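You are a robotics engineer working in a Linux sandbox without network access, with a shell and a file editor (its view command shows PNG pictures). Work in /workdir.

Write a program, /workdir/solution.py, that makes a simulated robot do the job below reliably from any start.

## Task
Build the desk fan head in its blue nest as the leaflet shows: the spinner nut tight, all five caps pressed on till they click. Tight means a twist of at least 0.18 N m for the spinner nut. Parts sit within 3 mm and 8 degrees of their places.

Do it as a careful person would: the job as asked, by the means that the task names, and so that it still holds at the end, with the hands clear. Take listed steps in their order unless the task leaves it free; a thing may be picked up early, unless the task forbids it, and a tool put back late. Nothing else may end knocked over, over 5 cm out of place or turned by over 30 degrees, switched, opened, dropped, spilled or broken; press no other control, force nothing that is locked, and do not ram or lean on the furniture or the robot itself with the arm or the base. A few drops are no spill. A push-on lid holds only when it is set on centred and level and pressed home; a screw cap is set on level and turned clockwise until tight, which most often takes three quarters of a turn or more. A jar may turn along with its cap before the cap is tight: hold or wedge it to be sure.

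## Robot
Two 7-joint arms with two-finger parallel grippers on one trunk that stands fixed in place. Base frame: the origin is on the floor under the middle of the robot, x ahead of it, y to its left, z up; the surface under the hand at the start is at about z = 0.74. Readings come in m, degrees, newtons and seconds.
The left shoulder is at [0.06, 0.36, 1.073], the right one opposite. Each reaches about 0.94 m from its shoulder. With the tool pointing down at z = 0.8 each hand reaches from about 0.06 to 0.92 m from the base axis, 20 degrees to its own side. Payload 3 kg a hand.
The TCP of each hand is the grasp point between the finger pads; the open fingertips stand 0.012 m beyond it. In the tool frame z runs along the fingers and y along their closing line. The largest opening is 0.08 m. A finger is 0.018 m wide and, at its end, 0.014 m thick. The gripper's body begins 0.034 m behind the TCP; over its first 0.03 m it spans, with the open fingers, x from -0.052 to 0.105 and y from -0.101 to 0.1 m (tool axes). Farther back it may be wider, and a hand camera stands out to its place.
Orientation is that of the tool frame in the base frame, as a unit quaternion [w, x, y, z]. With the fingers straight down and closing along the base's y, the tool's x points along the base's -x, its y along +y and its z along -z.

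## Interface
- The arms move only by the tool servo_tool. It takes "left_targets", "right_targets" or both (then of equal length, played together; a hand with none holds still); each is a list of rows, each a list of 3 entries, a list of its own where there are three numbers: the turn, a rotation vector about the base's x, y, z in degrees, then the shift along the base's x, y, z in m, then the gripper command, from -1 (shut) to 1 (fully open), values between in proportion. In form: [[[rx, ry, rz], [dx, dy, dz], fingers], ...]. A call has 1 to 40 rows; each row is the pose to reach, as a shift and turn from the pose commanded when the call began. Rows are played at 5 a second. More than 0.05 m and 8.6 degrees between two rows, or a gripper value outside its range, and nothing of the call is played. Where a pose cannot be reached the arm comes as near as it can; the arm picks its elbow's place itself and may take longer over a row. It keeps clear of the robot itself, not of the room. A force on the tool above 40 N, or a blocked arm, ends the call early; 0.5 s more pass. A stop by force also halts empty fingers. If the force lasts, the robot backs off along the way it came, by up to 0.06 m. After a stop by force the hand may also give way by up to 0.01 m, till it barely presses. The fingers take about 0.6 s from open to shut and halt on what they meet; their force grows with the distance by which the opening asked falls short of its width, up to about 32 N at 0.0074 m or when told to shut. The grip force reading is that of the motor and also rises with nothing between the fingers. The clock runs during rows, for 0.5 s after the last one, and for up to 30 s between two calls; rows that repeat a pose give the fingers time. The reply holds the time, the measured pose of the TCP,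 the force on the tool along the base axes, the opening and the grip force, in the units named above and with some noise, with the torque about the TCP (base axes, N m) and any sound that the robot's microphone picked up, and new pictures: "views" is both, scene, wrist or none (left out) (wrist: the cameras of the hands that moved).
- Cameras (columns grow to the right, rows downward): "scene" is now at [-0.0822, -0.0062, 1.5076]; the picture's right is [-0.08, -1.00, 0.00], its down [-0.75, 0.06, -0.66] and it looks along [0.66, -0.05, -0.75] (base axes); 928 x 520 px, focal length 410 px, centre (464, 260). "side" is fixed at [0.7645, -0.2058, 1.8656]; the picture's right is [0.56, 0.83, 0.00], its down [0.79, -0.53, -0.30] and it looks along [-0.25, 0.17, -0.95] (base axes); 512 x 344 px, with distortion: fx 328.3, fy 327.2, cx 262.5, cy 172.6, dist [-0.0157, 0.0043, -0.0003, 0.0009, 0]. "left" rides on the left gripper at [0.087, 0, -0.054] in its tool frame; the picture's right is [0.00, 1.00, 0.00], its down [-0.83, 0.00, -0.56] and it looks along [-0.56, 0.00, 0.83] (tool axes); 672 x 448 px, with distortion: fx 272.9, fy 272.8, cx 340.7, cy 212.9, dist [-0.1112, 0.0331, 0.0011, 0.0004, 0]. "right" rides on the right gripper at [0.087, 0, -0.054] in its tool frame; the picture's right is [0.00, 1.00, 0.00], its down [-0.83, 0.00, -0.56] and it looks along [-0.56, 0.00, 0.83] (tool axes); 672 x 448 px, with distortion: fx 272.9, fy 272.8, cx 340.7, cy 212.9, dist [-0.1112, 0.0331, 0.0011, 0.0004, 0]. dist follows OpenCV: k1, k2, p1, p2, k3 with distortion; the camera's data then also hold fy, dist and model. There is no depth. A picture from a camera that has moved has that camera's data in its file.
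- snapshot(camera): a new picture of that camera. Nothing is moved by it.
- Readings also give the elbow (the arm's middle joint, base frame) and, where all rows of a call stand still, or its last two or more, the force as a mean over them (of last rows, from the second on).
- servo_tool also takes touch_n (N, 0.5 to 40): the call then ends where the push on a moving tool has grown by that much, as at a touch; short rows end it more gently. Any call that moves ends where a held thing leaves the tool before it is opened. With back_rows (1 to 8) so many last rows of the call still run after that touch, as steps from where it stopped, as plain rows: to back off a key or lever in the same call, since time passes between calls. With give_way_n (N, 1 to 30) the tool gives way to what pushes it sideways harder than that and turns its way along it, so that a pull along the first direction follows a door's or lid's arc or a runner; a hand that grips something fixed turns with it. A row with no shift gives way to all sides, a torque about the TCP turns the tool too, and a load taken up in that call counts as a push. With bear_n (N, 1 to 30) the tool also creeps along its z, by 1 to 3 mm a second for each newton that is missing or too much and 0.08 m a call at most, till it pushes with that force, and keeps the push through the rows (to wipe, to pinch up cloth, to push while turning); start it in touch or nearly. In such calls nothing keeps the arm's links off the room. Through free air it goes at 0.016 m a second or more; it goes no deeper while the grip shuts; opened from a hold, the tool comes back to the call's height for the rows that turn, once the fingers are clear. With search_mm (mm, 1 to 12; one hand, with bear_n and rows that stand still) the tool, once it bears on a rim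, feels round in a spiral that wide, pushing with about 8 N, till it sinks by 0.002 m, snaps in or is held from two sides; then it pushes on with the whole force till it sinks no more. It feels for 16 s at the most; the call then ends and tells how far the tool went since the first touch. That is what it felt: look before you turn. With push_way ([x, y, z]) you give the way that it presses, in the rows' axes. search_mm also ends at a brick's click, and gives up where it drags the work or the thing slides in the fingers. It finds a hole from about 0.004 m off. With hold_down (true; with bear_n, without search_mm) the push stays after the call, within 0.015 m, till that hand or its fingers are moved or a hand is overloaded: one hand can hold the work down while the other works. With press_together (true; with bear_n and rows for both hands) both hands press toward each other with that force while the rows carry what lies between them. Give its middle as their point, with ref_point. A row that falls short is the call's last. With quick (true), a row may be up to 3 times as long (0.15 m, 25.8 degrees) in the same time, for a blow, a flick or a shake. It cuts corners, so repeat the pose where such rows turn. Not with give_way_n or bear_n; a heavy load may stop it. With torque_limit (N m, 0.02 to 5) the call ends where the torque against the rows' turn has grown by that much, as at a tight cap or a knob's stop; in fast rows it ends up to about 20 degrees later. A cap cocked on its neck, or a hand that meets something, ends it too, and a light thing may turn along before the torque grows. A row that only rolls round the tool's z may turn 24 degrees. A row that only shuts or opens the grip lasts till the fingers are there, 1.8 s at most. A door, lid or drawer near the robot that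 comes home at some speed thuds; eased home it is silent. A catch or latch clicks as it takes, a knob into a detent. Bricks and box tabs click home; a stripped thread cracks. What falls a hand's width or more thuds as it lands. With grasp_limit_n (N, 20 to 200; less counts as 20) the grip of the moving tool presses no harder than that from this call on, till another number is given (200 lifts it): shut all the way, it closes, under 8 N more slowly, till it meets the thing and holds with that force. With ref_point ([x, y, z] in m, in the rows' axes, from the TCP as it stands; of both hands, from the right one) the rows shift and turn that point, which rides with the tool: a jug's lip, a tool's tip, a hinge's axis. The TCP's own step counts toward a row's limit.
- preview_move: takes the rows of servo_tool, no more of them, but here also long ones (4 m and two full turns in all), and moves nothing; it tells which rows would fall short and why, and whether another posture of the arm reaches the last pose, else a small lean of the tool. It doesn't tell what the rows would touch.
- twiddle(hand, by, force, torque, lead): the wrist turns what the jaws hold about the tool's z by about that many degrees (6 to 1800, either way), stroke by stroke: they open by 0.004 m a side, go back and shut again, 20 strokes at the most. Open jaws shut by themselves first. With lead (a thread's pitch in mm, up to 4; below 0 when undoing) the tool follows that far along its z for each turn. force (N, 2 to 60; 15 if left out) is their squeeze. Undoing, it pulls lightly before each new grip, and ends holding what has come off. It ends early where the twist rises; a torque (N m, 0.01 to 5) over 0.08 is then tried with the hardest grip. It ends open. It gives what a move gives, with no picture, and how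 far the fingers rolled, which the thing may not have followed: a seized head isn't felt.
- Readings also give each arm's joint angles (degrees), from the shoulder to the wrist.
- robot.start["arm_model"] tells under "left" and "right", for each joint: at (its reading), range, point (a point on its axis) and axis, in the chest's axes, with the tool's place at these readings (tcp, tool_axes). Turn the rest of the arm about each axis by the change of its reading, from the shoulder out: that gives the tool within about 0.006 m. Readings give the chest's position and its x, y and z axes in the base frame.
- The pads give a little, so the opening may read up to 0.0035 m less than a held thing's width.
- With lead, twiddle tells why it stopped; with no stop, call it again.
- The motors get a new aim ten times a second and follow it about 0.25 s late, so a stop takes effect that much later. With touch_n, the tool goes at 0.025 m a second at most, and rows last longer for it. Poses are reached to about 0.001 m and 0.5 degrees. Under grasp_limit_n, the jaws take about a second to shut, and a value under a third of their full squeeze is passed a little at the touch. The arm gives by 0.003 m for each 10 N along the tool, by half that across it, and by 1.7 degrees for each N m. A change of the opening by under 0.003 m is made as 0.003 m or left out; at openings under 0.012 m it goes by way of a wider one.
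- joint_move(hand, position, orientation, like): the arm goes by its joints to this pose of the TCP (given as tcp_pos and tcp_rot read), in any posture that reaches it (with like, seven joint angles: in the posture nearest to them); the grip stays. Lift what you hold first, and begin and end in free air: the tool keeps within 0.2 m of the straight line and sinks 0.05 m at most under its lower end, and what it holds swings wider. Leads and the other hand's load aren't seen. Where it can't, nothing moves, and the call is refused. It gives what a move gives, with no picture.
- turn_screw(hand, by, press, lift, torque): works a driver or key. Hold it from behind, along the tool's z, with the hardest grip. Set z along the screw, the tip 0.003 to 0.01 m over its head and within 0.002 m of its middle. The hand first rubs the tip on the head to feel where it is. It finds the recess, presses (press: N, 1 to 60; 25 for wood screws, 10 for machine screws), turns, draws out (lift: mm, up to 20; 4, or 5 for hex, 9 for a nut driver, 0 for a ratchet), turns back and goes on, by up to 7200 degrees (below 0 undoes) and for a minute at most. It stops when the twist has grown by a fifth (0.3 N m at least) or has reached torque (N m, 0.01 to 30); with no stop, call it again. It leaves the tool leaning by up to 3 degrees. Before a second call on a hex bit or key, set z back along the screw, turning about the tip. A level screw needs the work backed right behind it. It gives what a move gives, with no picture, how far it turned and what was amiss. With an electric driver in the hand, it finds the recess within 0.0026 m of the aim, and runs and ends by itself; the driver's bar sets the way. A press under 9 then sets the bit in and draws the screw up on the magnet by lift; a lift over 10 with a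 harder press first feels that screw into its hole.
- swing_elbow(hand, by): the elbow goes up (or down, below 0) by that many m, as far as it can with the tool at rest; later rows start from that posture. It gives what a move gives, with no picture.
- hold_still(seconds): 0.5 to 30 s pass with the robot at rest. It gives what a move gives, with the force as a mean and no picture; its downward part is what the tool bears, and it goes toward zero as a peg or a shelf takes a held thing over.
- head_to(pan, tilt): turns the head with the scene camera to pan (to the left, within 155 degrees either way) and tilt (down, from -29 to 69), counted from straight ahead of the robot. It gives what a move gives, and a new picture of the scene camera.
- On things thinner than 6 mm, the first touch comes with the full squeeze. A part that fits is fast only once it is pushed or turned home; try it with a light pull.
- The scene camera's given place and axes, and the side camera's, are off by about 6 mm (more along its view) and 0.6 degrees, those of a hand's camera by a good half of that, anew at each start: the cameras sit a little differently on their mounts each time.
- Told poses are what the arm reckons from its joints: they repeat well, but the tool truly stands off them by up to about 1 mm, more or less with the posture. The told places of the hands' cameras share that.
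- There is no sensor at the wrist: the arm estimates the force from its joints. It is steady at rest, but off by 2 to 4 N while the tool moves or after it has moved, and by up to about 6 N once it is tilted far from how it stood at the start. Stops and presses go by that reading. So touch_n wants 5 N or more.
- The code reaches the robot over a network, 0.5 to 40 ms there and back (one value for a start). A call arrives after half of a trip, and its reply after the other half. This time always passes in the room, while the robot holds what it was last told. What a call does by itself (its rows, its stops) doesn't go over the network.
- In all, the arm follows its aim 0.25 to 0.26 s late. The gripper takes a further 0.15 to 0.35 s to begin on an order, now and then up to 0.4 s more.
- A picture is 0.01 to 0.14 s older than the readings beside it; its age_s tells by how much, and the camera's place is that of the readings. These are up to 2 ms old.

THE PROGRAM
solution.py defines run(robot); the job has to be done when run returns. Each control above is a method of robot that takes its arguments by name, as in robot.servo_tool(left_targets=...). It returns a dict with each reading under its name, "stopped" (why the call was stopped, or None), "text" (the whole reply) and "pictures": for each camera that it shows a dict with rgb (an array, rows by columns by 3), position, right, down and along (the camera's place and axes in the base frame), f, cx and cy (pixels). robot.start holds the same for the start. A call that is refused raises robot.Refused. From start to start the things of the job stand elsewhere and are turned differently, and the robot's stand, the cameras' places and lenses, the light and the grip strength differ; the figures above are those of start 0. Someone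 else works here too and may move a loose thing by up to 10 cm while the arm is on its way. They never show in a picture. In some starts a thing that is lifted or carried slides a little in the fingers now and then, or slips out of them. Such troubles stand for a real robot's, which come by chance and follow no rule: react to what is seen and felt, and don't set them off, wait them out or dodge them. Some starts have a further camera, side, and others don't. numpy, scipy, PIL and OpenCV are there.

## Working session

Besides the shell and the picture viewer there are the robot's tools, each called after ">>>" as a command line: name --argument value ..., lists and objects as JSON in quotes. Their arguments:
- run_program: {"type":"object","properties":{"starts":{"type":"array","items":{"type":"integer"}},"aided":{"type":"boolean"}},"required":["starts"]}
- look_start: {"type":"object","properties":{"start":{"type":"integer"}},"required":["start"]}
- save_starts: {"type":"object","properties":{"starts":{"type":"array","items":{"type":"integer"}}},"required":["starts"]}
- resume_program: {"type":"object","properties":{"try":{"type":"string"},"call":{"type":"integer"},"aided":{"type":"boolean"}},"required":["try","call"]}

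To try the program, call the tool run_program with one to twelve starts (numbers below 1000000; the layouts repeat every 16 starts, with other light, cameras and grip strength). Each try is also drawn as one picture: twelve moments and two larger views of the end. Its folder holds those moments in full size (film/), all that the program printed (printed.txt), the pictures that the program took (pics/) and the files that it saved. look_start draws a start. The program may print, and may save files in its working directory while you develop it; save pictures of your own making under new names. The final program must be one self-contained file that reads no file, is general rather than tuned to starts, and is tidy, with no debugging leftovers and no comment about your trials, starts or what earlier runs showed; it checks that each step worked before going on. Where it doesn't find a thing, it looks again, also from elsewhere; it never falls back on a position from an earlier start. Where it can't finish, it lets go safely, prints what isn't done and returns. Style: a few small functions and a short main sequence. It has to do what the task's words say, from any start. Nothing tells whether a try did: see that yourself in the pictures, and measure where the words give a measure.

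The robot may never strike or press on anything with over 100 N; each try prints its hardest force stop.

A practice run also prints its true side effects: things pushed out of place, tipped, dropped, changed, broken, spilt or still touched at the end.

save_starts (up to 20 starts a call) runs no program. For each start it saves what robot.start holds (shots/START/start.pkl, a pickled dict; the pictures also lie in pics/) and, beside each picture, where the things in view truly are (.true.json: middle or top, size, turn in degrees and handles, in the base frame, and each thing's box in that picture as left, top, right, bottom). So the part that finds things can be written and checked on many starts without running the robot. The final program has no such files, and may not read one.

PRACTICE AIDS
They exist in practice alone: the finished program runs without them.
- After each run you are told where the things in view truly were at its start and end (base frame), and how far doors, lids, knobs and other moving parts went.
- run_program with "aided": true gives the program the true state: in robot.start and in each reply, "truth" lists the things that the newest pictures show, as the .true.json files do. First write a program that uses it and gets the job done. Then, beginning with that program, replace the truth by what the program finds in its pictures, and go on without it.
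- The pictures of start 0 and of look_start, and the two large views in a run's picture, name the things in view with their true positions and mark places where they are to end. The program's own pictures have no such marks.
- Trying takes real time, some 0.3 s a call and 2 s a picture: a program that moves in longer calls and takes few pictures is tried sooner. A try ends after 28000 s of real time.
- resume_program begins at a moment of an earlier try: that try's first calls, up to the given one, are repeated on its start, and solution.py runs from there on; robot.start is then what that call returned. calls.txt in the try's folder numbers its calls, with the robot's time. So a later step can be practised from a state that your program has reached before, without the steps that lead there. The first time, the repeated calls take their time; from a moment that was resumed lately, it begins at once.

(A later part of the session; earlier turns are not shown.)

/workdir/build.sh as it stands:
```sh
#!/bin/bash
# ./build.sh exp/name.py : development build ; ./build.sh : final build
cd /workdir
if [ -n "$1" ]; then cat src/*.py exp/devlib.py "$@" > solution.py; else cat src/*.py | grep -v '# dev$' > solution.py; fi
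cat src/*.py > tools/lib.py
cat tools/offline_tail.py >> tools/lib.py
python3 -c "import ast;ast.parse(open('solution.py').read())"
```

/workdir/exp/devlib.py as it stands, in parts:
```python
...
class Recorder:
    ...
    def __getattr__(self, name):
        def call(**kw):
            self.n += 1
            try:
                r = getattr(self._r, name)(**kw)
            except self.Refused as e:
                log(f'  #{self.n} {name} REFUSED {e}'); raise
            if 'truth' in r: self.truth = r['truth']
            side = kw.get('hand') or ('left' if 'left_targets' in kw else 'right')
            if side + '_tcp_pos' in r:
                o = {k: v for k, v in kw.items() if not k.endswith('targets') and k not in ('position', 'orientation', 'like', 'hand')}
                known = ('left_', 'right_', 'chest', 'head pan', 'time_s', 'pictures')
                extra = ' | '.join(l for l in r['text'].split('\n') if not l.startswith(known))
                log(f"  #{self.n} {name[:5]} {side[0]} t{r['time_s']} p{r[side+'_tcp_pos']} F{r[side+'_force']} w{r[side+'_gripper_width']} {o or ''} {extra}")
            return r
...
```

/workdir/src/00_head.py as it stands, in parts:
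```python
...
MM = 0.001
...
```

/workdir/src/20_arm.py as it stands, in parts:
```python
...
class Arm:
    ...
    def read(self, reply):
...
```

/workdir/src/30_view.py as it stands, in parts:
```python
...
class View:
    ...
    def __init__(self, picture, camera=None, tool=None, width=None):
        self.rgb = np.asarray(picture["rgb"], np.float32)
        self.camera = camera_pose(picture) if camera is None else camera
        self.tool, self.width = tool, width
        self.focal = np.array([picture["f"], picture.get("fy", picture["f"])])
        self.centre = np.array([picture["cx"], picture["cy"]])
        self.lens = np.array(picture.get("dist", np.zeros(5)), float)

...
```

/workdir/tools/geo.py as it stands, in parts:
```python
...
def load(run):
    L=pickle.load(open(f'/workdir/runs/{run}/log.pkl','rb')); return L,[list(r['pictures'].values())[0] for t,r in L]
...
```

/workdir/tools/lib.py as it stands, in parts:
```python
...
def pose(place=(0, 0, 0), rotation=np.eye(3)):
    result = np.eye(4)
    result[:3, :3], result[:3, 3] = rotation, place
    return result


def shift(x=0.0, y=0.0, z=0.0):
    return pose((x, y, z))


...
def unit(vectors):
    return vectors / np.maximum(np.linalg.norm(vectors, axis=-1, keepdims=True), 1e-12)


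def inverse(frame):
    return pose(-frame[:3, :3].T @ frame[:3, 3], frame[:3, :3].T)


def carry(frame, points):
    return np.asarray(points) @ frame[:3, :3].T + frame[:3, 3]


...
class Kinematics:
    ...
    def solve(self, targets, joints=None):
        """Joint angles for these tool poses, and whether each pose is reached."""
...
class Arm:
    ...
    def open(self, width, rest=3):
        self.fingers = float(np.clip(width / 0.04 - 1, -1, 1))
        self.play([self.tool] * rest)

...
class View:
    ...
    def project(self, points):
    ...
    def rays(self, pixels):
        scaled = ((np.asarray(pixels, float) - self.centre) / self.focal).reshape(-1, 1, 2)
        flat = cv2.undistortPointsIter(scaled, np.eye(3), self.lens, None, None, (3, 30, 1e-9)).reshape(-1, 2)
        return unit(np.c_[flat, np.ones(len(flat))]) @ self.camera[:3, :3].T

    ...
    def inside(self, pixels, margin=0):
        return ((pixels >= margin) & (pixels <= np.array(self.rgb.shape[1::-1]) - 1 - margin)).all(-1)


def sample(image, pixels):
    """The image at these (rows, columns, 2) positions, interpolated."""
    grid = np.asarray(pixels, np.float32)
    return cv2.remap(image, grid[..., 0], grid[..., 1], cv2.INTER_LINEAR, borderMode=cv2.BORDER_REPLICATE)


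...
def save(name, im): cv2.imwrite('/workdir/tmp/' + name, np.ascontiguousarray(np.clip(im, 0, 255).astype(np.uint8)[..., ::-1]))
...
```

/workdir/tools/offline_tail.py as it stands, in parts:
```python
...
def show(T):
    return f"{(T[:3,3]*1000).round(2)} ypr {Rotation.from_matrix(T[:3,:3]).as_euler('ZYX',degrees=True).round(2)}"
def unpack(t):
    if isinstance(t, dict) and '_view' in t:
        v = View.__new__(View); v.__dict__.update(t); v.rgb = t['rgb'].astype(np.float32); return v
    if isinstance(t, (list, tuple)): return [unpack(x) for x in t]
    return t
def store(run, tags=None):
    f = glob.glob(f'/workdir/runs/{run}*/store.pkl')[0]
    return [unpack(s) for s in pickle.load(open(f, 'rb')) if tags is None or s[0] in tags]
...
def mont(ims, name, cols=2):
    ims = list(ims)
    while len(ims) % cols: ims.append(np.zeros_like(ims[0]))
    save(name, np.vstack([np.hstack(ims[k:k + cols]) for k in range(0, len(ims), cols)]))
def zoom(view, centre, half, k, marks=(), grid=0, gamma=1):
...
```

```bash
cd /workdir; head -24 runs/007_start0/log.txt | cut -c1-220; cat > tools/ba2.py <<'E'
import sys; sys.path.insert(0,'/workdir/tools')
from lib import *
from scipy.optimize import least_squares
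def leaf_frame():
    up=unit(np.array([0.165,0,0.26])); x=np.array([0,-1.,0]); return pose((0.865,0.06,0.74),np.c_[x,up,np.cross(x,up)])
def rect(v,F,res=0.0007):
    xs=np.arange(-0.23,0.23,res); ys=np.arange(0,0.33,res); X,Y=np.meshgrid(xs,ys)
    P=carry(F,np.stack([X,Y,0*X],-1)); uv=v.project(P); g=sample(v.rgb.mean(2),uv)
    m=v.inside(uv,6)&(uv[...,1]<405)&(((P-v.camera[:3,3])@v.camera[:3,2])>0.05)
    fm=np.ones(v.rgb.shape[:2],np.float32); cv2.fillPoly(fm,[np.array([(30,430),(160,270),(255,270),(255,365),(190,430)]),np.array([(640,430),(510,270),(415,270),(415,365),(480,430)])],0)
    return g,m&(sample(fm,uv)>.5),P
def calibrate(V,free=False,sig=(0.0003,0.0007)):
    F=leaf_frame(); n=len(V); mount=inverse(V[0].tool)@V[0].camera
    def P6(x): return pose(x[:3],Rotation.from_rotvec(x[3:]).as_matrix())
    f0,c0,l0=V[0].focal.copy(),V[0].centre.copy(),V[0].lens.copy()
    def setup(x):
        for i,v in enumerate(V):
            v.camera=v.tool@P6(x[15+6*i:21+6*i])@shift(*x[:3])@mount@P6(np.r_[0,0,0,x[3:6]]); v.focal=f0+x[9]; v.centre=c0+x[10:12]; v.lens=l0+np.r_[x[12:14],0,0,0]; v.focal[1]+=x[14]
        return F@P6(np.r_[0,0,x[6:9],0])
    x=np.zeros(15+6*n); pri=np.r_[[0.005]*3,[0.01]*3,0.03,0.1,0.1,np.array([3,3,3,.02,.02,1])*(1 if free else 1e-5),np.tile([sig[0]]*3+[sig[1]]*3,n)]
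    for rnd in range(3):
        G=setup(x); R=[rect(v,G) for v in V]; obs=[]
        for i,j in itertools.combinations(range(n),2):
            m=cv2.erode((R[i][1]&R[j][1]).astype(np.uint8),np.ones((25,25)))
            if m.sum()<3000: continue
            def nz(g): g=cv2.GaussianBlur(g,(0,0),1.2)-cv2.GaussianBlur(g,(0,0),7); return np.clip(128+g*1.5,0,255).astype(np.uint8)
            a,b=nz(R[i][0]),nz(R[j][0]); p=cv2.goodFeaturesToTrack(a,60,0.1,15,mask=m)
            if p is None: continue
            q,st,er=cv2.calcOpticalFlowPyrLK(a,b,p,None,winSize=(25,25),maxLevel=2 if rnd==0 else 0); p,q=p[st[:,0]>0],q[st[:,0]>0]
            if not len(p): continue
            A=V[i].project(sample(R[i][2].astype(np.float32),p)[:,0]); 
            toP=lambda p: carry(G,np.c_[-0.23+p[:,0,0]*0.0007,p[:,0,1]*0.0007,np.zeros(len(p))])
            obs.append((i,j,V[i].project(toP(p)),V[j].project(toP(q))))
        def res(x):
            G=setup(x); out=[]
            for i,j,a,b in obs:
                r=V[i].rays(a); o=V[i].camera[:3,3]; X=o+r*((G[:3,3]-o)@G[:3,2]/(r@G[:3,2]))[:,None]; out.append((V[j].project(X)-b).ravel())
            return np.concatenate(out)
        for s in ([4,2,1] if rnd==0 else [0.5,0.5]):
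            r=res(x); J=np.stack([(res(x+np.eye(len(x))[k]*1e-6)-r)/1e-6 for k in range(len(x))],1); w=1/(1+(r/s)**2)**2/0.5**2
            H=J.T@(J*w[:,None])+np.diag(1/pri**2); x=x-np.linalg.solve(H,J.T@(w*r)+x/pri**2)
    r=res(x); sd=np.sqrt(np.diag(np.linalg.inv(H))); d=x[15:].reshape(n,6)
    print(n,len(r),'med',np.median(abs(r)).round(3),'t',(x[:3]*1e3).round(2),(sd[:3]*1e3).round(2),'r',np.degrees(x[3:6]).round(3),np.degrees(sd[3:6]).round(3),'intr',x[9:15].round(3) if free else '','dev',(d[:,:3].std()*1e3).round(2),np.degrees(d[:,3:].std()).round(3))
    M=shift(*x[:3])@mount@P6(np.r_[0,0,0,x[3:6]]); G=setup(x)
    for v in V: v.focal,v.centre,v.lens=f0,c0,l0
    return M,G
if __name__=='__main__':
    out={}
    for s in (0,16,32):
        for side in ('left','right'):
            get=lambda: [a[2] for a in store(f'007_start{s}/') if a[0]=='leaf' and a[1]==side]
            calibrate(get(),True); out[s,side],G=calibrate(get()); print('   ',s,side,show(out[s,side]),show(G))
    pickle.dump(out,open('/workdir/tmp/mounts.pkl','wb'))
E
sed -i "s#f'/workdir/runs/{run}\*/store.pkl'#f'/workdir/runs/{run}store.pkl' if run.endswith('/') else f'/workdir/runs/{run}*/store.pkl'#" tools/offline_tail.py; ./build.sh exp/calib.py; time python3 tools/ba2.py
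```

```text
  #1 joint l t2.0 p[0.3998, 0.4506, 1.0496] F[1.0, -0.3, 0.6] w0.08  
swing err (np.float64(0.0007483314773547653), np.float64(0.32411300951704836)) [-12.4 -34.   -2.4 154.6  -1.6  59.6 -13.5] [-12.9 -34.2  -1.8 154.7  -1.2  59.5 -13.8]
  #2 servo l t3.1 p[0.3997, 0.4495, 1.0507] F[0.9, 0.6, 1.3] w0.08  left joints allow a turn about the tool's z of: [250.0, -190.0]
  #3 joint r t4.6 p[0.3996, -0.4501, 1.0498] F[-0.1, -0.8, 2.1] w0.08  
swing err (np.float64(0.000458257569495582), np.float64(0.28069028706444465)) [-12.5 -34.2  -2.3 154.7  -1.4  59.4 -13.5] [-12.9 -34.1  -1.8 154.6  -1.2  59.5 -13.9]
  #4 servo r t5.8 p[0.4006, -0.4503, 1.0496] F[-0.5, -1.4, 1.1] w0.08  right joints allow a turn about the tool's z of: [190.0, -250.0]
  #5 servo l t7.5 p[0.4, 0.4495, 1.0503] F[1.6, -0.8, 0.4] w0.08  left joints allow a turn about the tool's z of: [250.0, -190.0]
  #7 servo l t9.8 p[0.4, 0.4495, 1.0503] F[1.5, -0.9, 0.3] w0.05  left joints allow a turn about the tool's z of: [250.0, -190.0]
  #9 servo l t11.8 p[0.4, 0.4495, 1.0503] F[1.6, -0.8, 0.3] w0.02  left joints allow a turn about the tool's z of: [250.0, -190.0]
  #11 servo l t13.9 p[0.4, 0.4495, 1.0503] F[1.6, -0.8, 0.4] w0.0  left joints allow a turn about the tool's z of: [250.0, -190.0]
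  #13 servo l t16.3 p[0.4, 0.4495, 1.0503] F[1.6, -0.8, 0.3] w0.0799  left joints allow a turn about the tool's z of: [250.0, -190.0]
unreachable
unreachable
  #15 joint l t19.7 p[0.8498, 0.0436, 1.0195] F[-0.5, 2.5, -0.2] w0.0799  
swing err (np.float64(0.0005254297303471406), np.float64(0.28288662598337866)) [18.2 46.9  4.3 66.1  7.6 37.9 56. ] [17.4 46.8  5.6 66.2  5.9 37.8 56.9]
  #16 servo l t21.1 p[0.85, 0.0438, 0.9456] F[0.2, 0.4, 1.7] w0.0799  left joints allow a turn about the tool's z of: [290.0, -80.0]
  #18 servo l t22.0 p[0.8499, 0.0435, 1.0195] F[0.6, 1.3, -1.4] w0.0799  left joints allow a turn about the tool's z of: [290.0, -70.0]
  #19 joint l t25.0 p[0.8414, 0.0106, 1.0197] F[-1.2, 1.9, 2.9] w0.0799  
swing err (np.float64(0.00031788384424379687), np.float64(0.45836193548050824)) [ 38.9  55.6 -15.4  53.9 -40.8  53.8 -40.2] [ 39.9  55.6 -17.3  54.2 -39.   53.2 -40.3]
  #20 servo l t26.5 p[0.8411, 0.0106, 0.9376] F[0.7, 0.7, 2.6] w0.0799  left joints allow a turn about the tool's z of: [180.0, -170.0]
  #22 servo l t27.7 p[0.8413, 0.0112, 1.0194] F[0.2, 2.7, 2.3] w0.0799  left joints allow a turn about the tool's z of: [170.0, -170.0]
  #23 joint l t30.4 p[0.862, 0.0919, 1.0195] F[0.1, -0.6, 0.6] w0.0799  
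swing err (np.float64(0.0007333369824934434), np.float64(0.2512338652252179)) [ 1.  47.3 20.7 71.  40.6 35.2 45. ] [ 0.1 47.5 22.  71.1 39.1 35.1 45.8]
  #24 servo l t31.9 p[0.8621, 0.0911, 0.9364] F[-0.9, 0.0, 0.0] w0.0799  left joints allow a turn about the tool's z of: [290.0, -80.0]
7 2512 med 0.04 t [-0.91  1.92  2.01] [0.61 0.2  1.02] r [-0.167 -0.158  0.12 ] [0.04  0.034 0.127] intr [ 0.134 -0.59  -0.588 -0.001  0.001 -0.002] dev 0.09 0.007
7 2502 med 0.049 t [-0.74  2.29  1.3 ] [0.57 0.17 0.98] r [-0.223 -0.129  0.128] [0.021 0.032 0.124] intr  dev 0.12 0.013
    0 left [ 86.46   1.49 -52.8 ] ypr [ 90.21  -0.08 -34.45] [858.32  60.   744.24] ypr [-90.31  -0.19  60.03]
6 1800 med 0.034 t [-0.81  3.   -1.25] [0.7  0.26 1.22] r [-0.093 -0.011 -0.142] [0.057 0.047 0.176] intr [-0.044 -0.516 -0.398 -0.002  0.    -0.041] dev 0.11 0.01
6 1800 med 0.043 t [-0.76  3.2  -1.74] [0.65 0.21 1.2 ] r [-0.123  0.048 -0.25 ] [0.025 0.042 0.155] intr  dev 0.15 0.011
    0 right [ 86.04   3.4  -54.24] ypr [ 89.81  -0.12 -34.39] [859.18  60.   743.69] ypr [-90.33  -0.2   60.19]
8 3360 med 0.037 t [-4.07 -1.12  7.62] [0.57 0.17 0.96] r [-0.163 -0.459 -0.182] [0.033 0.027 0.114] intr [ 0.029 -0.523 -0.587 -0.     0.    -0.005] dev 0.1 0.01
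8 3360 med 0.047 t [-3.97 -0.79  7.02] [0.54 0.15 0.94] r [-0.221 -0.434 -0.153] [0.019 0.026 0.111] intr  dev 0.12 0.011
    16 left [ 82.93  -1.69 -46.78] ypr [ 90.14  -0.51 -34.35] [858.57  60.   744.08] ypr [-90.34  -0.21  59.97]
6 1800 med 0.028 t [-0.35 -0.32 -2.86] [0.7  0.26 1.22] r [-0.108  0.054  0.195] [0.058 0.049 0.175] intr [ 0.043 -0.567 -0.507 -0.    -0.    -0.039] dev 0.08 0.006
6 1800 med 0.04 t [-0.48 -0.09 -3.21] [0.64 0.21 1.2 ] r [-0.148  0.116  0.12 ] [0.025 0.042 0.156] intr  dev 0.13 0.01
    16 right [ 86.22   0.21 -55.71] ypr [ 90.05   0.09 -34.27] [858.8   60.   743.93] ypr [-90.33  -0.2   60.07]
7 2520 med 0.038 t [-4.7   0.81 -0.84] [0.6  0.19 1.04] r [ 0.065 -0.019 -0.07 ] [0.038 0.033 0.126] intr [-0.025 -0.607 -0.602 -0.001  0.001  0.013] dev 0.14 0.009
7 2520 med 0.047 t [-4.55  1.19 -1.54] [0.56 0.16 1.  ] r [ 0.004  0.01  -0.053] [0.021 0.031 0.121] intr  dev 0.17 0.011
    32 left [ 82.55   0.49 -55.24] ypr [ 90.12  -0.01 -34.18] [858.01  60.   744.43] ypr [-90.35  -0.21  59.99]
6 1800 med 0.041 t [-1.33 -1.09  0.6 ] [0.69 0.26 1.2 ] r [ 0.027  0.136 -0.063] [0.055 0.047 0.175] intr [ 0.025 -0.552 -0.512 -0.001  0.    -0.054] dev 0.16 0.012
6 1800 med 0.046 t [-1.45 -0.87  0.27] [0.64 0.21 1.18] r [-0.015  0.198 -0.161] [0.024 0.041 0.153] intr  dev 0.21 0.015
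    32 right [ 85.05  -0.47 -52.13] ypr [ 89.91   0.14 -34.2 ] [859.71  60.   743.36] ypr [-90.35  -0.21  60.11]
real	0m19.896s
user	0m27.173s
sys	0m0.775s
```

```bash
cd /workdir; sed -i 's/self.centre = np.array(\[picture\["cx"\], picture\["cy"\]\])/self.centre = np.array([picture["cx"], picture["cy"]]) - 0.5/' src/30_view.py
sed -i "s/v.rgb = t\['rgb'\].astype(np.float32); return v/v.rgb = t['rgb'].astype(np.float32); v.centre = np.where(np.abs(v.centre - [340.7, 212.9]) < 0.01, v.centre - 0.5, v.centre); return v/" tools/offline_tail.py
sed -i "s/known = ('left_', 'right_',/known = ('left_', 'right_', 'left joints', 'right joints',/" exp/devlib.py
cat > src/40_shapes.py <<'E'

# ---------------------------------------------------------------- shapes

class Shape:
    """A triangle mesh with marks along its edges; lines are further edges drawn on it, as (start, end, normal)."""

    def __init__(self, pieces, lines=(), colour=None, spacing=1.5 * MM):
        self.pieces, self.colour = pieces, colour
        self.triangles = np.concatenate([vertices[faces] for vertices, faces in pieces]) if pieces else np.zeros((0, 3, 3))
        edges = [edges_of(*piece) for piece in pieces] + [np.array([[a, b, n, n]], float) for a, b, n in lines]
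        edges = np.concatenate(edges)
        drawn = np.arange(len(edges)) >= len(edges) - len(lines)
        lengths = np.linalg.norm(edges[:, 1] - edges[:, 0], axis=1)
        counts = np.maximum(np.round(lengths / spacing), 1).astype(int)
        owner = np.repeat(np.arange(len(edges)), counts)
        share = (np.concatenate([np.arange(count) for count in counts]) + 0.5) / counts[owner]
        start, end, self.side_a, self.side_b = edges[owner].transpose(1, 0, 2)
        self.marks, self.tangents = start + (end - start) * share[:, None], unit(end - start)
        self.weights = np.minimum(lengths / counts / spacing, 1)[owner]
        self.sharp = ((self.side_a * self.side_b).sum(1) < 0.8) | drawn[owner]

    def hides(self, eye, points):
        """Which points lie behind this shape as seen from the eye."""
        corners = self.triangles - eye
        normals = np.cross(corners[:, 1] - corners[:, 0], corners[:, 2] - corners[:, 0])
        offsets = (normals * corners[:, 0]).sum(1)
        corners, normals, offsets = corners[offsets < 0], normals[offsets < 0], offsets[offsets < 0]
        rays = points - eye
        hit = rays @ normals.T < offsets * 1.002
        for k in range(3):
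            hit &= rays @ np.cross(corners[:, k], corners[:, k - 1]).T >= 0
        return hit.any(1)

    def visible(self, eye):
        """The marks that show as edges from the eye, and which of them are on the outline."""
        facing_a, facing_b = (((eye - self.marks) * side).sum(1) > 0 for side in (self.side_a, self.side_b))
        outline = facing_a != facing_b
        chosen = np.flatnonzero(outline | (self.sharp & facing_a))
        lifted = self.marks[chosen] + unit(self.side_a + self.side_b)[chosen] * 0.1 * MM
        chosen = chosen[~self.hides(eye, lifted)]
        return chosen, outline[chosen]


def edges_of(vertices, faces):
    """Rows of start, end and the two faces' normals for all edges of a closed mesh that are not flat."""
    corners = vertices[faces]
    normals = np.cross(corners[:, 1] - corners[:, 0], corners[:, 2] - corners[:, 0])
    owners = {(face[k - 1], face[k]): i for i, face in enumerate(faces.tolist()) for k in range(3)}
    a, b, first, second = np.array([(a, b, i, owners[b, a]) for (a, b), i in owners.items() if a < b and (b, a) in owners]).T
    edges = np.stack([vertices[a], vertices[b], unit(normals[first]), unit(normals[second])], 1)
    return edges[(edges[:, 2] * edges[:, 3]).sum(1) < 1 - 1e-7]


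def loft(rings, closed=False):
    """A solid through rings of points that run anticlockwise round the way from the first ring to the last."""
    rings = np.asarray(rings, float)
    count, size = rings.shape[:2]
    index = np.arange(count * size).reshape(count, size)
    lower, upper = (index, np.roll(index, -1, 0)) if closed else (index[:-1], index[1:])
    faces = [np.stack([lower, np.roll(lower, -1, 1), np.roll(upper, -1, 1)], -1), np.stack([lower, np.roll(upper, -1, 1), upper], -1)]
    if not closed:
        strip = np.array([(k, k + 1, size - 1 - k) for k in range(size // 2 - (size % 2 == 0))]
                         + [(k + 1, size - 2 - k, size - 1 - k) for k in range(size // 2 - 1)])
        faces += [index[0][strip[:, ::-1]], index[-1][strip]]
    return rings.reshape(-1, 3), np.concatenate([part.reshape(-1, 3) for part in faces])


def circle(radius, height, count, centre=(0, 0), phase=0.0):
    angles = np.radians(phase + np.arange(count) * 360 / count)
    return np.c_[centre[0] + radius * np.cos(angles), centre[1] + radius * np.sin(angles), np.full(count, height)]


def lathe(profile, count=32, centre=(0, 0), hollow=False, phase=0.0):
    """A turned solid from (radius, height) pairs in mm, rising on the outside and, if hollow, falling on the inside."""
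    return loft([circle(radius, height, count, centre, phase) * MM for radius, height in profile], hollow)


def block(xs, ys, zs):
    """A box between these limits in mm."""
    (x0, x1), (y0, y1) = sorted(xs), sorted(ys)
    return loft(np.array([[(x0, y0, z), (x1, y0, z), (x1, y1, z), (x0, y1, z)] for z in sorted(zs)]) * MM)


def drawn_loop(corners):
    """Lines round a level polygon whose corners are given in mm."""
    corners = np.asarray(corners, float) * MM
    return [(a, b, (0, 0, 1)) for a, b in zip(corners, np.roll(corners, -1, 0))]

E
cat > src/50_fit.py <<'E'

# ---------------------------------------------------------------- fitting shapes to pictures

def edge_marks(view, shape, frame, screens=()):
    """The shape's visible marks in this view, with their pixels, outward directions and whether they are outline."""
    eye = view.camera[:3, 3]
    chosen, outline = shape.visible(carry(inverse(frame), eye))
    points = carry(frame, shape.marks[chosen])
    pixels = view.project(points)
    free = view.inside(pixels, 4)
    for screen, place in screens:
        free[free] = ~screen.hides(carry(inverse(place), eye), carry(inverse(place), points[free]))
    chosen, outline, points, pixels = chosen[free], outline[free], points[free], pixels[free]
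    along = view.project(points + shape.tangents[chosen] @ frame[:3, :3].T * 0.1 * MM) - pixels
    outward = view.project(points + (shape.side_a + shape.side_b)[chosen] @ frame[:3, :3].T * 0.1 * MM) - pixels
    across = unit(along)[:, ::-1] * [1, -1]
    across *= np.where((across * outward).sum(1, keepdims=True) < 0, -1, 1)
    scale = np.linalg.norm(along, axis=1) * np.linalg.norm(points - eye, axis=1) / (0.1 * MM * view.focal[0])
    return chosen, pixels, across, outline, shape.weights[chosen] * np.minimum(scale, 1)


def find_edges(view, pixels, across, reach, colour=None, outline=None):
    """How far along each direction the most likely edge lies, in pixels, and how clear it is (0 to 1)."""
    steps = np.arange(-reach - 2.5, reach + 2.6, 0.5)
    line = pixels[:, None] + across[:, None] * steps[:, None]
    sideways = across[:, None, ::-1] * [1, -1]
    colours = sum(sample(view.rgb, line + k * sideways) for k in (-1, 0, 1)) / 3
    slope = np.linalg.norm(colours[:, 3:] - colours[:, :-3], axis=2)
    slope = (slope[:, 1:] + slope[:, :-1]) / 2
    before, middle, after = slope[:, 1:-3], slope[:, 2:-2], slope[:, 3:-1]
    offsets = steps[4:-4] + 0.25 * (after - before) / np.maximum(2 * middle - before - after, 1e-6)
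    clear = np.where((middle >= before) & (middle > after), np.clip((middle - 5) / 20, 0, 1) * (1 + middle / 150), 0)
    if colour:
        own = colour(colours)
        clear *= np.where(outline[:, None], 0.15 + 0.85 * np.clip(own[:, :-8] - own[:, 8:], 0, 1), 0.1 + 0.6 * own[:, :-8] * own[:, 8:])
    best = (clear * np.exp(-0.5 * (steps[4:-4] / (0.7 * reach)) ** 2)).argmax(1)
    rows = np.arange(len(best))
    return np.clip(offsets[rows, best], -reach - 1, reach + 1), np.minimum(clear[rows, best], 1)


def nudge(change):
    return pose(change[:3], Rotation.from_rotvec(change[3:]).as_matrix())


def fit(sightings, guess, freedom, reaches=(6, 4, 3, 2, 2)):
    """Refines a pose until the shape's edges lie on those in the pictures.

    sightings are (view, shape, screens) triples; freedom tells how far the guess may be off along (mm) and about (degrees)
    its own axes. Returns the pose and the share of the outline that the pictures confirm.
    """
    spread = np.maximum(np.r_[np.array(freedom[:3]) * MM, np.radians(freedom[3:])], 1e-7)
    change, agreement = np.zeros(6), 0.0
    for reach in reaches:
        found = []
        for view, shape, screens in sightings:
            chosen, pixels, across, outline, weights = edge_marks(view, shape, guess @ nudge(change), screens)
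            if len(chosen):
                offsets, clear = find_edges(view, pixels, across, reach, shape.colour, outline)
                found.append((view, shape.marks[chosen], pixels + across * offsets[:, None], across, weights, clear, outline))
        if not found:
            return guess, 0.0
        weights, clear, outline = (np.concatenate([entry[k] for entry in found]) for k in (4, 5, 6))

        def misses(trial):
            frame = guess @ nudge(trial)
            return np.concatenate([((view.project(carry(frame, marks)) - seen) * across).sum(1) for view, marks, seen, across, *_ in found])

        miss = misses(change)
        slopes = np.stack([(misses(change + step) - miss) / 1e-6 for step in np.eye(6) * 1e-6], 1)
        step = np.zeros(6)
        for tolerance in reach * np.array([1, 0.5, 0.3, 0.3]):
            trust = weights * clear / (1 + ((miss + slopes @ step) / tolerance) ** 2) ** 2 / (0.5 * reach) ** 2
            step = -np.linalg.solve(slopes.T @ (slopes * trust[:, None]) + np.diag(spread ** -2),
                                    slopes.T @ (trust * miss) + change / spread ** 2)
        change += step
        counted = weights * np.where(outline, 1, 0.3)
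        agreement = (counted * (np.abs(miss + slopes @ step) < 0.9) * (clear > 0.2)).sum() / max(counted.sum(), 1e-9)
    return guess @ nudge(change), agreement

E
cat >> tools/offline_tail.py <<'E'
def overlay(view, items, half=70, k=4, centre=None, screens=(), gamma=1, grid=0):
    marks = []
    for shape, T in items:
        ch, px, ac, ol, w = edge_marks(view, shape, T, screens)
        marks += [(px[ol], (0, 255, 0)), (px[~ol], (0, 200, 255))]
    if centre is None: centre = np.concatenate([m[0] for m in marks]).mean(0)
    return zoom(view, centre, half, k, marks, grid, gamma)
E
./build.sh exp/calib.py; python3 - <<'E'
import sys; sys.path.insert(0,'/workdir/tools')
from ba2 import *
out={}
for s in (0,16,32):
    for side in ('left','right'):
        out[s,side],G=calibrate([a[2] for a in store(f'007_start{s}/') if a[0]=='leaf' and a[1]==side],sig=(0.00015,0.0003))
pickle.dump(out,open('/workdir/tmp/mounts.pkl','wb'))
V=[a[2] for a in store('007_start0/') if a[0]=='finger' and a[1]=='right']
mont([zoom(V[0],(170,350),(110,80),4,grid=20,gamma=0.6),zoom(V[2],(270,350),(110,80),4,grid=20,gamma=0.6)],'a.png')
E
```

```text
7 2506 med 0.042 t [-0.93  1.93  2.01] [0.31 0.11 0.53] r [-0.174 -0.142  0.095] [0.015 0.023 0.093] intr  dev 0.09 0.005
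6 1800 med 0.037 t [-0.6   2.98 -1.47] [0.37 0.15 0.66] r [-0.083 -0.003 -0.211] [0.018 0.031 0.117] intr  dev 0.1 0.007
8 3360 med 0.038 t [-4.24 -1.09  7.83] [0.29 0.09 0.49] r [-0.169 -0.459 -0.17 ] [0.013 0.018 0.079] intr  dev 0.1 0.007
6 1800 med 0.031 t [-0.21 -0.32 -3.07] [0.37 0.15 0.66] r [-0.114  0.067  0.166] [0.018 0.031 0.117] intr  dev 0.07 0.003
7 2520 med 0.039 t [-4.72  0.86 -0.91] [0.31 0.1  0.53] r [ 0.06  -0.011 -0.08 ] [0.014 0.022 0.091] intr  dev 0.14 0.006
6 1800 med 0.042 t [-1.3  -1.06  0.59] [0.37 0.14 0.64] r [ 0.022  0.14  -0.078] [0.017 0.03  0.115] intr  dev 0.17 0.008
```

View /workdir/tmp/a.png

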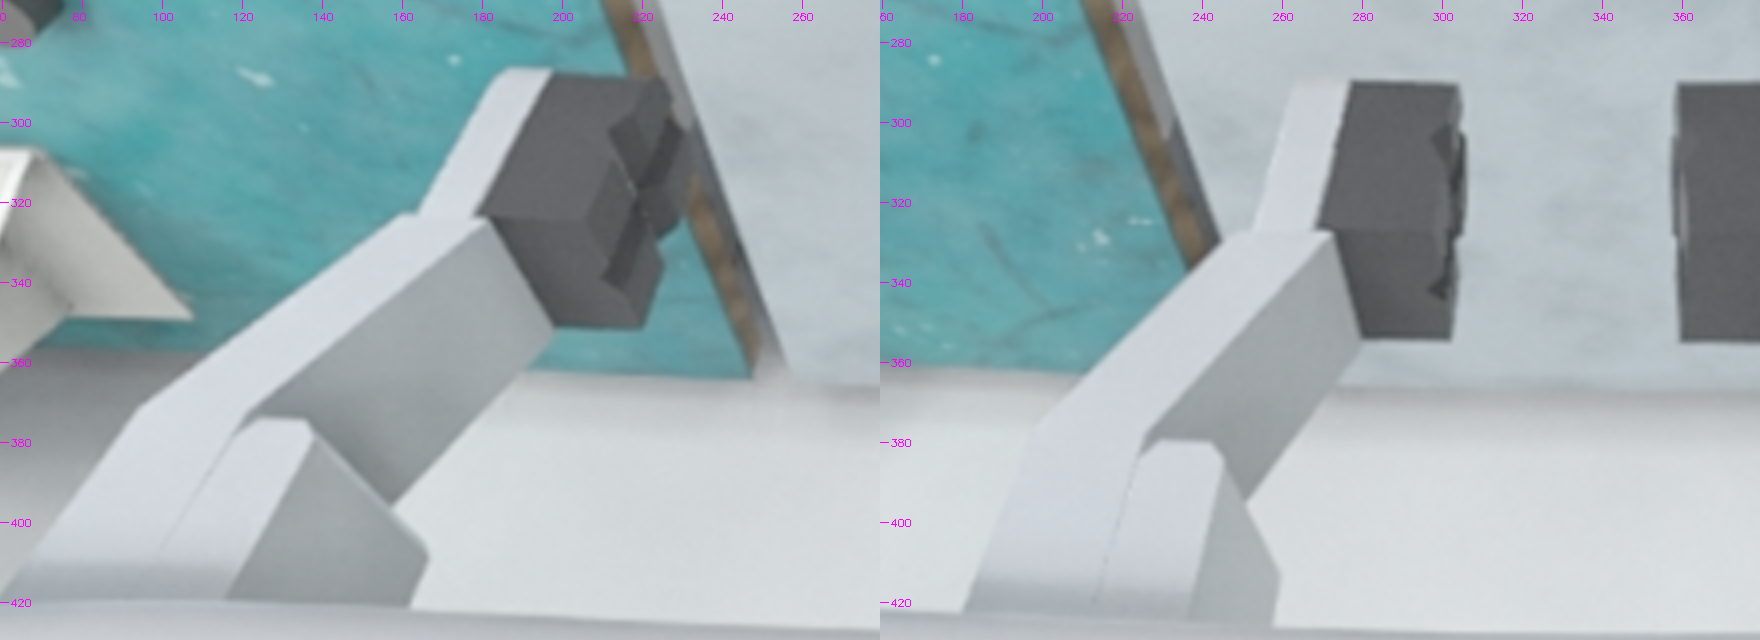

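```bash
cd /workdir; cat > tools/fingerfit.py <<'E'
import sys; sys.path.insert(0,'/workdir/tools')
from lib import *
M=pickle.load(open('/workdir/tmp/mounts.pkl','rb'))
D={k:[a[2] for a in store(f'007_start{k[0]}/') if a[0]=='finger' and a[1]==k[1]] for k in M}
for k in M:
    for v in D[k]: v.camera=M[k]
V=D[0,'right']
def tri(a,b):
    A=np.zeros((3,3)); r=np.zeros(3)
    for v,uv in ((V[0],a),(V[2],b)):
        d=v.rays([uv])[0]; Q=np.eye(3)-np.outer(d,d); A+=Q; r+=Q@(v.camera[:3,3]+[0,v.width/2,0])
    p=np.linalg.solve(A,r)*1000; p[1]*=-1; return p
pts=dict(A=((197.5,287),(277,289.5)),B=((178,323.5),(268.5,327)),C=((198,351),(280,354)),D=((181,324),(272.5,327.5)),F=((160,323),(245,328)),G=((95,371),(200,375)),I=((184,289),(263,291)),J=((164,323),(253,327)),K=((225,289),(304,290.5)),L=((220,352),(302,354.5)))
P={k:tri(*v) for k,v in pts.items()}
for k in P: print(k,P[k].round(2))
# parameters: a, zt, zb, t, t2, slant-outer (2 pts y), slant back (y), tip outer (2 y)
def lines(g):
    a,zt,zb,t,t1,t2,t3,o1,o2,s1,s2,f,b2,i2,f2=g
    return np.array([[(a,1.5,zt),(a,t-1.2,zt)],[(a,t,zt-1),(a,t1,zb+1)],[(-a,1.5,zb),(-a,t3-1.2,zb)],[(a-1.5,t2,zb),(-a+1.5,t3,zb)],
        [(a,o1,zt-2),(a,o2,zb+2)],[(f,s1,-8),(f2,s2,-21)],[(-f,b2,-8),(-f2,i2,-18)]])
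g0=np.array([8.75,12,-6.3,8,8,7,7,12.5,13,16,25,8.75,8,14,9.5])
keys=list(M); n=len(keys)
def model(x,i,v):
    L=lines(x[:len(g0)]); s=np.linspace(0,1,10)[None,:,None]; Q=L[:,:1]*(1-s)+L[:,1:]*s; T=np.repeat(unit(L[:,1:]-L[:,:1]),10,1)
    Q=Q.reshape(-1,3)*MM+[0,v.width/2,0]; T=T.reshape(-1,3); Q=np.r_[Q,Q*[1,-1,1]]; T=np.r_[T,T*[1,-1,1]]
    c=x[len(g0)+6*i:len(g0)+6*i+6]; v.camera=shift(*c[:3]*MM)@M[keys[i]]@nudge(np.r_[0,0,0,np.radians(c[3:])])
    p=v.project(Q); return p,unit(v.project(Q+T*1e-4)-p)[:,::-1]*[1,-1]
x=np.r_[g0,np.zeros(6*n)]; x0=x.copy(); sig=np.r_[np.full(len(g0),2.),np.tile([.35,.13,.6,.02,.03,.1],n)]
for reach in (7,5,4,3,2,2):
    obs=[]
    for i,k in enumerate(keys):
        for v in D[k]:
            p,nn=model(x,i,v); o,c=find_edges(v,p,nn,reach); obs.append((i,v,p+nn*o[:,None],nn,c))
    res=lambda x: np.concatenate([((model(x,i,v)[0]-q)*nn).sum(1) for i,v,q,nn,c in obs]); c=np.concatenate([o[4] for o in obs])
    for _ in range(2):
        r=res(x); J=np.stack([(res(x+e*1e-4)-r)/1e-4 for e in np.eye(len(x))],1); w=c/(1+(r/(reach*.3))**2)**2/0.6**2
        x=x-np.linalg.solve(J.T@(J*w[:,None])+np.diag(sig**-2),J.T@(w*r)+(x-x0)/sig**2)
r=res(x); print(x[:len(g0)].round(2)); print(x[len(g0):].reshape(n,6).round(2)); R=r.reshape(n,5,2,7,10); print(np.median(abs(R),axis=(0,1,2,4)).round(2)); print(np.median(R,axis=(1,2,4)).round(2))
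print(lines(x[:len(g0)]).round(2).tolist())
for i,k in enumerate(keys): model(x,i,D[k][0]); M[k]=D[k][0].camera
pickle.dump(M,open('/workdir/tmp/mounts2.pkl','wb'))
v=V[0]; save('a.png',zoom(v,(170,350),(110,80),4,[(model(x*1.0,1,v)[0],(0,255,0))]))
E
python3 tools/fingerfit.py
```

```text
A [ 8.34  9.65 10.61]
B [ 9.1   9.36 -5.22]
C [-7.58  7.97 -5.38]
D [ 9.62  7.91 -5.69]
F [ 5.56 18.18 -3.36]
G [ 11.69  24.16 -22.18]
I [ 8.12 14.66  9.82]
J [ 8.78 14.43 -5.12]
K [ 5.9   0.2  12.21]
L [-8.96  0.36 -4.66]
[ 9.23  8.58 -5.37  8.15  8.31  7.99  7.92 13.14 13.15 16.55 24.77  8.36  7.91 13.3   8.78]
[[-1.28 -0.09  0.7  -0.   -0.01  0.05]
 [-1.46  0.06  0.06  0.    0.01  0.02]
 [-1.05  0.16 -0.1  -0.    0.03 -0.02]
 [-1.63  0.12  0.13 -0.01  0.01  0.13]
 [-1.52 -0.15  0.97 -0.   -0.02 -0.02]
 [-0.57 -0.06 -1.52 -0.01 -0.01 -0.08]]
[0.2  0.51 0.12 0.16 0.42 0.29 0.43]
[[ 0.09  0.01  0.06  0.04 -0.04 -0.17  0.05]
 [-0.12 -0.11  0.    0.1  -0.05  0.24 -0.06]
 [ 0.19  0.13 -0.01 -0.06  0.06  0.03  0.04]
 [-0.09 -0.01 -0.05  0.01  0.02  0.05 -0.05]
 [ 0.04  0.06  0.04 -0.01 -0.14 -0.12  0.14]
 [-0.04 -0.01 -0.02 -0.05  0.12  0.1  -0.12]]
[[[9.23, 1.5, 8.58], [9.23, 6.95, 8.58]], [[9.23, 8.15, 7.58], [9.23, 8.31, -4.37]], [[-9.23, 1.5, -5.37], [-9.23, 6.72, -5.37]], [[7.73, 7.99, -5.37], [-7.73, 7.92, -5.37]], [[9.23, 13.14, 6.58], [9.23, 13.15, -3.37]], [[8.36, 16.55, -8.0], [8.78, 24.77, -21.0]], [[-8.36, 7.91, -8.0], [-8.78, 13.3, -18.0]]]
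```

```bash
cd /workdir; cat >> tools/fingerfit.py <<'E'
mont([zoom(V[j],(c,340),(110,70),4,[(model(x*1.0,1,V[j])[0],(0,255,0))],gamma=.6) for j,c in ((0,170),(0,490),(2,280),(3,330))],'a.png')
print(np.median(R,axis=(0,4))[...,[1,3,4,5,6]].round(2).transpose(1,0,2)); print([v.width for v in V])
E
python3 tools/fingerfit.py | tail -13
```

```text
[[[9.23, 1.5, 8.58], [9.23, 6.95, 8.58]], [[9.23, 8.15, 7.58], [9.23, 8.31, -4.37]], [[-9.23, 1.5, -5.37], [-9.23, 6.72, -5.37]], [[7.73, 7.99, -5.37], [-7.73, 7.92, -5.37]], [[9.23, 13.14, 6.58], [9.23, 13.15, -3.37]], [[8.36, 16.55, -8.0], [8.78, 24.77, -21.0]], [[-8.36, 7.91, -8.0], [-8.78, 13.3, -18.0]]]
[[[ 0.03 -0.12  0.13 -0.06  0.06]
  [-0.7   0.13 -0.49 -0.02 -0.53]
  [-1.94  0.03 -1.8  -0.13 -1.61]
  [ 0.6  -0.63  0.46  2.46  0.39]
  [ 0.03 -0.05  0.2   0.09  0.09]]

 [[ 0.02  0.13 -0.07  0.07 -0.06]
  [ 0.73 -0.2   0.64 -0.15  0.47]
  [ 1.9  -0.05  1.78  0.04  1.54]
  [-0.63  1.49 -0.16 -1.18 -0.47]
  [-0.02  0.1  -0.1   0.07 -0.09]]]
[0.08, 0.05, 0.02, 0.0, 0.08]
```

View /workdir/tmp/a.png

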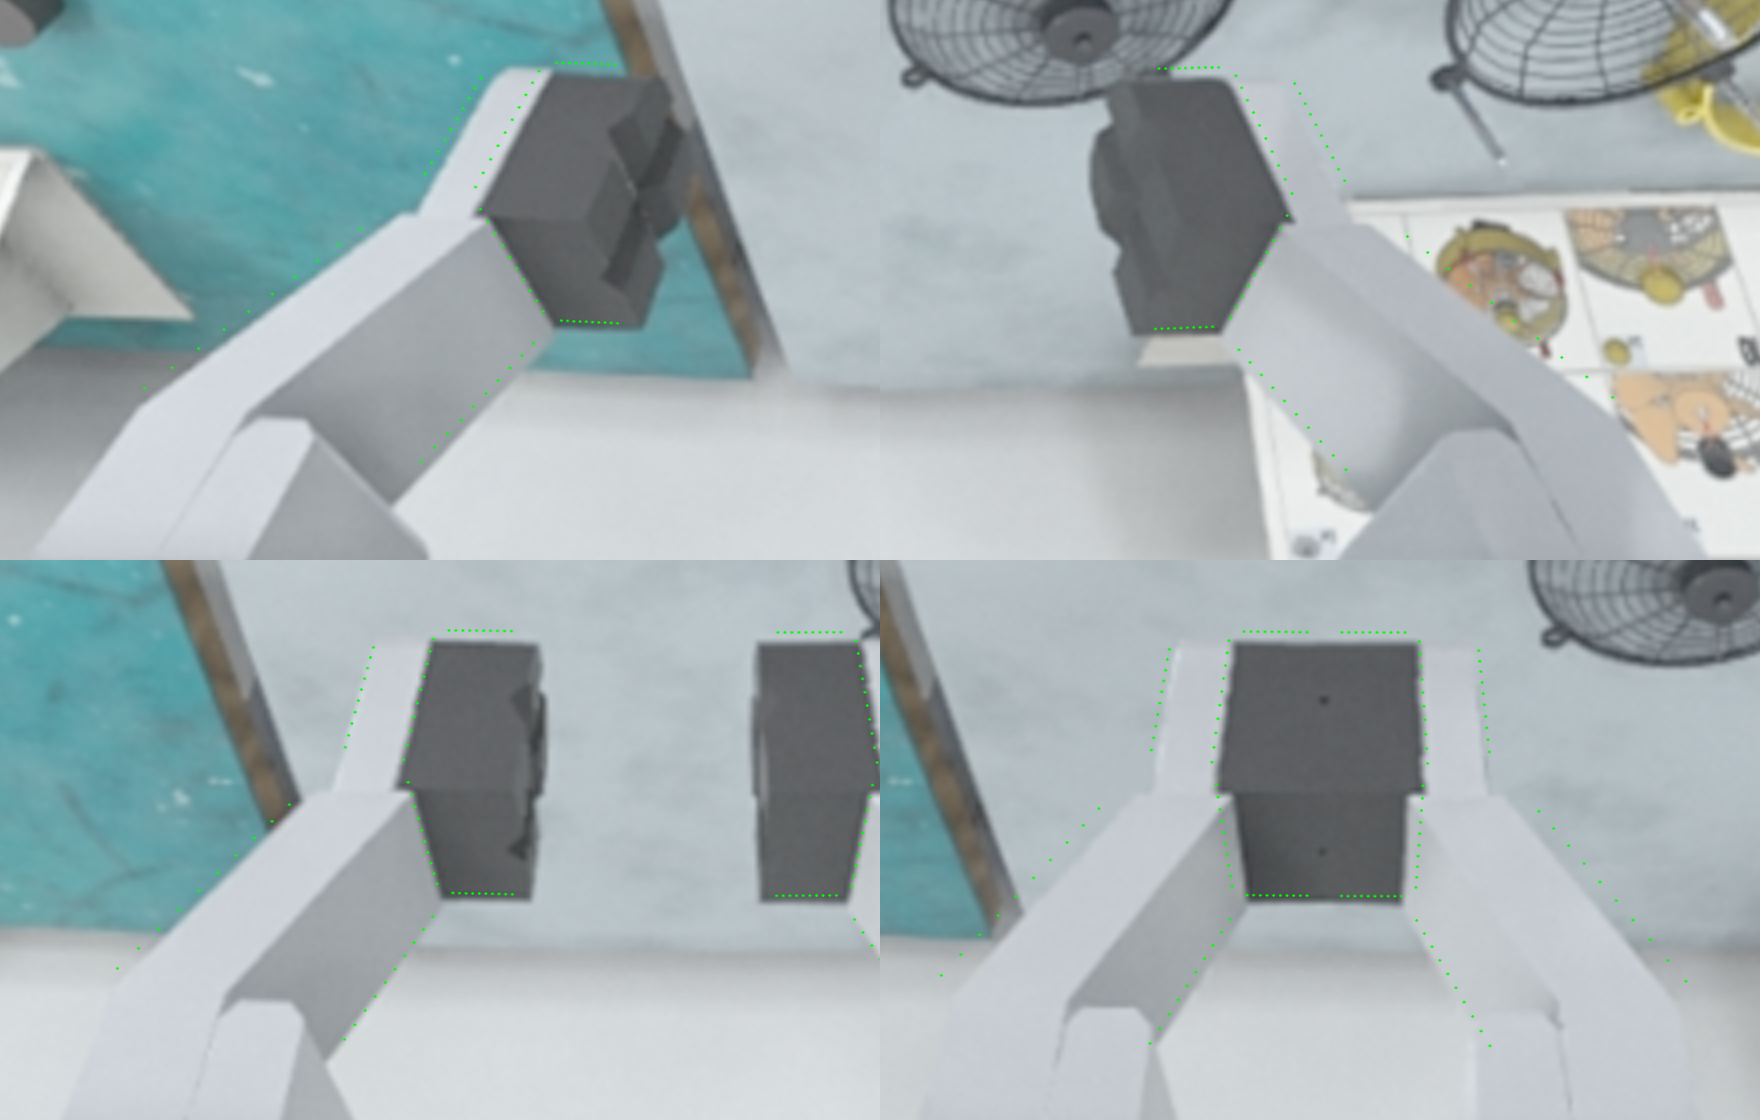

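```bash
cd /workdir; python3 - <<'E'
s=open('tools/fingerfit.py').read()
s=s[:s.index('for i,k in enumerate(keys): model(x,i,D[k][0]); M[k]')]
s=s.replace("a[1]==k[1]] for k in M}","a[1]==k[1] and a[2].width>0.01] for k in M}").replace("reshape(n,5,2,7,10)","reshape(n,4,2,7,10)")
s=s.replace("g0=np.array([8.75,12,-6.3,8,8,7,7,12.5,13,16,25,8.75,8,14,9.5])","g0=np.array([8.75,10.8,-5.3,9.4,9.4,8,8,14.4,14.4,17.5,26,8.75,9.5,15,9.5])")
s+='''
print(np.median(R,axis=(0,4))[...,[1,3,4,5,6]].round(2)[:,0])
mont([zoom(V[j],(c,340),(110,70),3,[(model(x*1.0,1,V[j])[0],(0,255,0))],gamma=.6) for j,c in ((0,170),(2,280))],'a.png')
for i,k in enumerate(keys): model(x,i,D[k][0]); M[k]=D[k][0].camera
pickle.dump(M,open('/workdir/tmp/mounts2.pkl','wb'))
'''
open('tools/fingerfit.py','w').write(s)
E
python3 tools/fingerfit.py | tail -20
```

```text
L [-8.96  0.36 -4.66]
[ 8.37  9.97 -5.38  9.26  9.39  7.95  7.94 14.33 14.35 16.76 24.39  9.03  9.05 14.9  10.02]
[[-0.4  -0.09  0.69 -0.   -0.    0.05]
 [-0.61  0.1   0.04  0.    0.    0.02]
 [-0.14  0.16 -0.1  -0.01  0.02 -0.  ]
 [-0.75  0.1   0.09 -0.    0.01  0.12]
 [-0.68 -0.17  0.94 -0.   -0.01 -0.03]
 [ 0.32 -0.08 -1.56 -0.   -0.01 -0.08]]
[0.16 0.14 0.12 0.09 0.25 0.19 0.18]
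[[ 0.02  0.05  0.09  0.01 -0.07 -0.18  0.06]
 [-0.14 -0.04 -0.01 -0.03  0.12  0.1  -0.08]
 [ 0.13  0.08 -0.01 -0.01 -0.09  0.   -0.03]
 [-0.08 -0.03 -0.07  0.02  0.02  0.04 -0.06]
 [ 0.05  0.1   0.04 -0.01 -0.14 -0.09  0.12]
 [-0.03 -0.07 -0.03 -0.05  0.13  0.08 -0.06]]
[[[8.37, 1.5, 9.97], [8.37, 8.06, 9.97]], [[8.37, 9.26, 8.97], [8.37, 9.39, -4.38]], [[-8.37, 1.5, -5.38], [-8.37, 6.74, -5.38]], [[6.87, 7.95, -5.38], [-6.87, 7.94, -5.38]], [[8.37, 14.33, 7.97], [8.37, 14.35, -3.38]], [[9.03, 16.76, -8.0], [10.02, 24.39, -21.0]], [[-9.03, 9.05, -8.0], [-10.02, 14.9, -18.0]]]
[[-0.08 -0.11 -0.07  0.02  0.01]
 [ 0.16  0.12  0.16 -0.02  0.12]
 [ 0.07  0.02  0.03 -0.22 -0.27]
 [-0.07 -0.04  0.01  0.1   0.06]]
```

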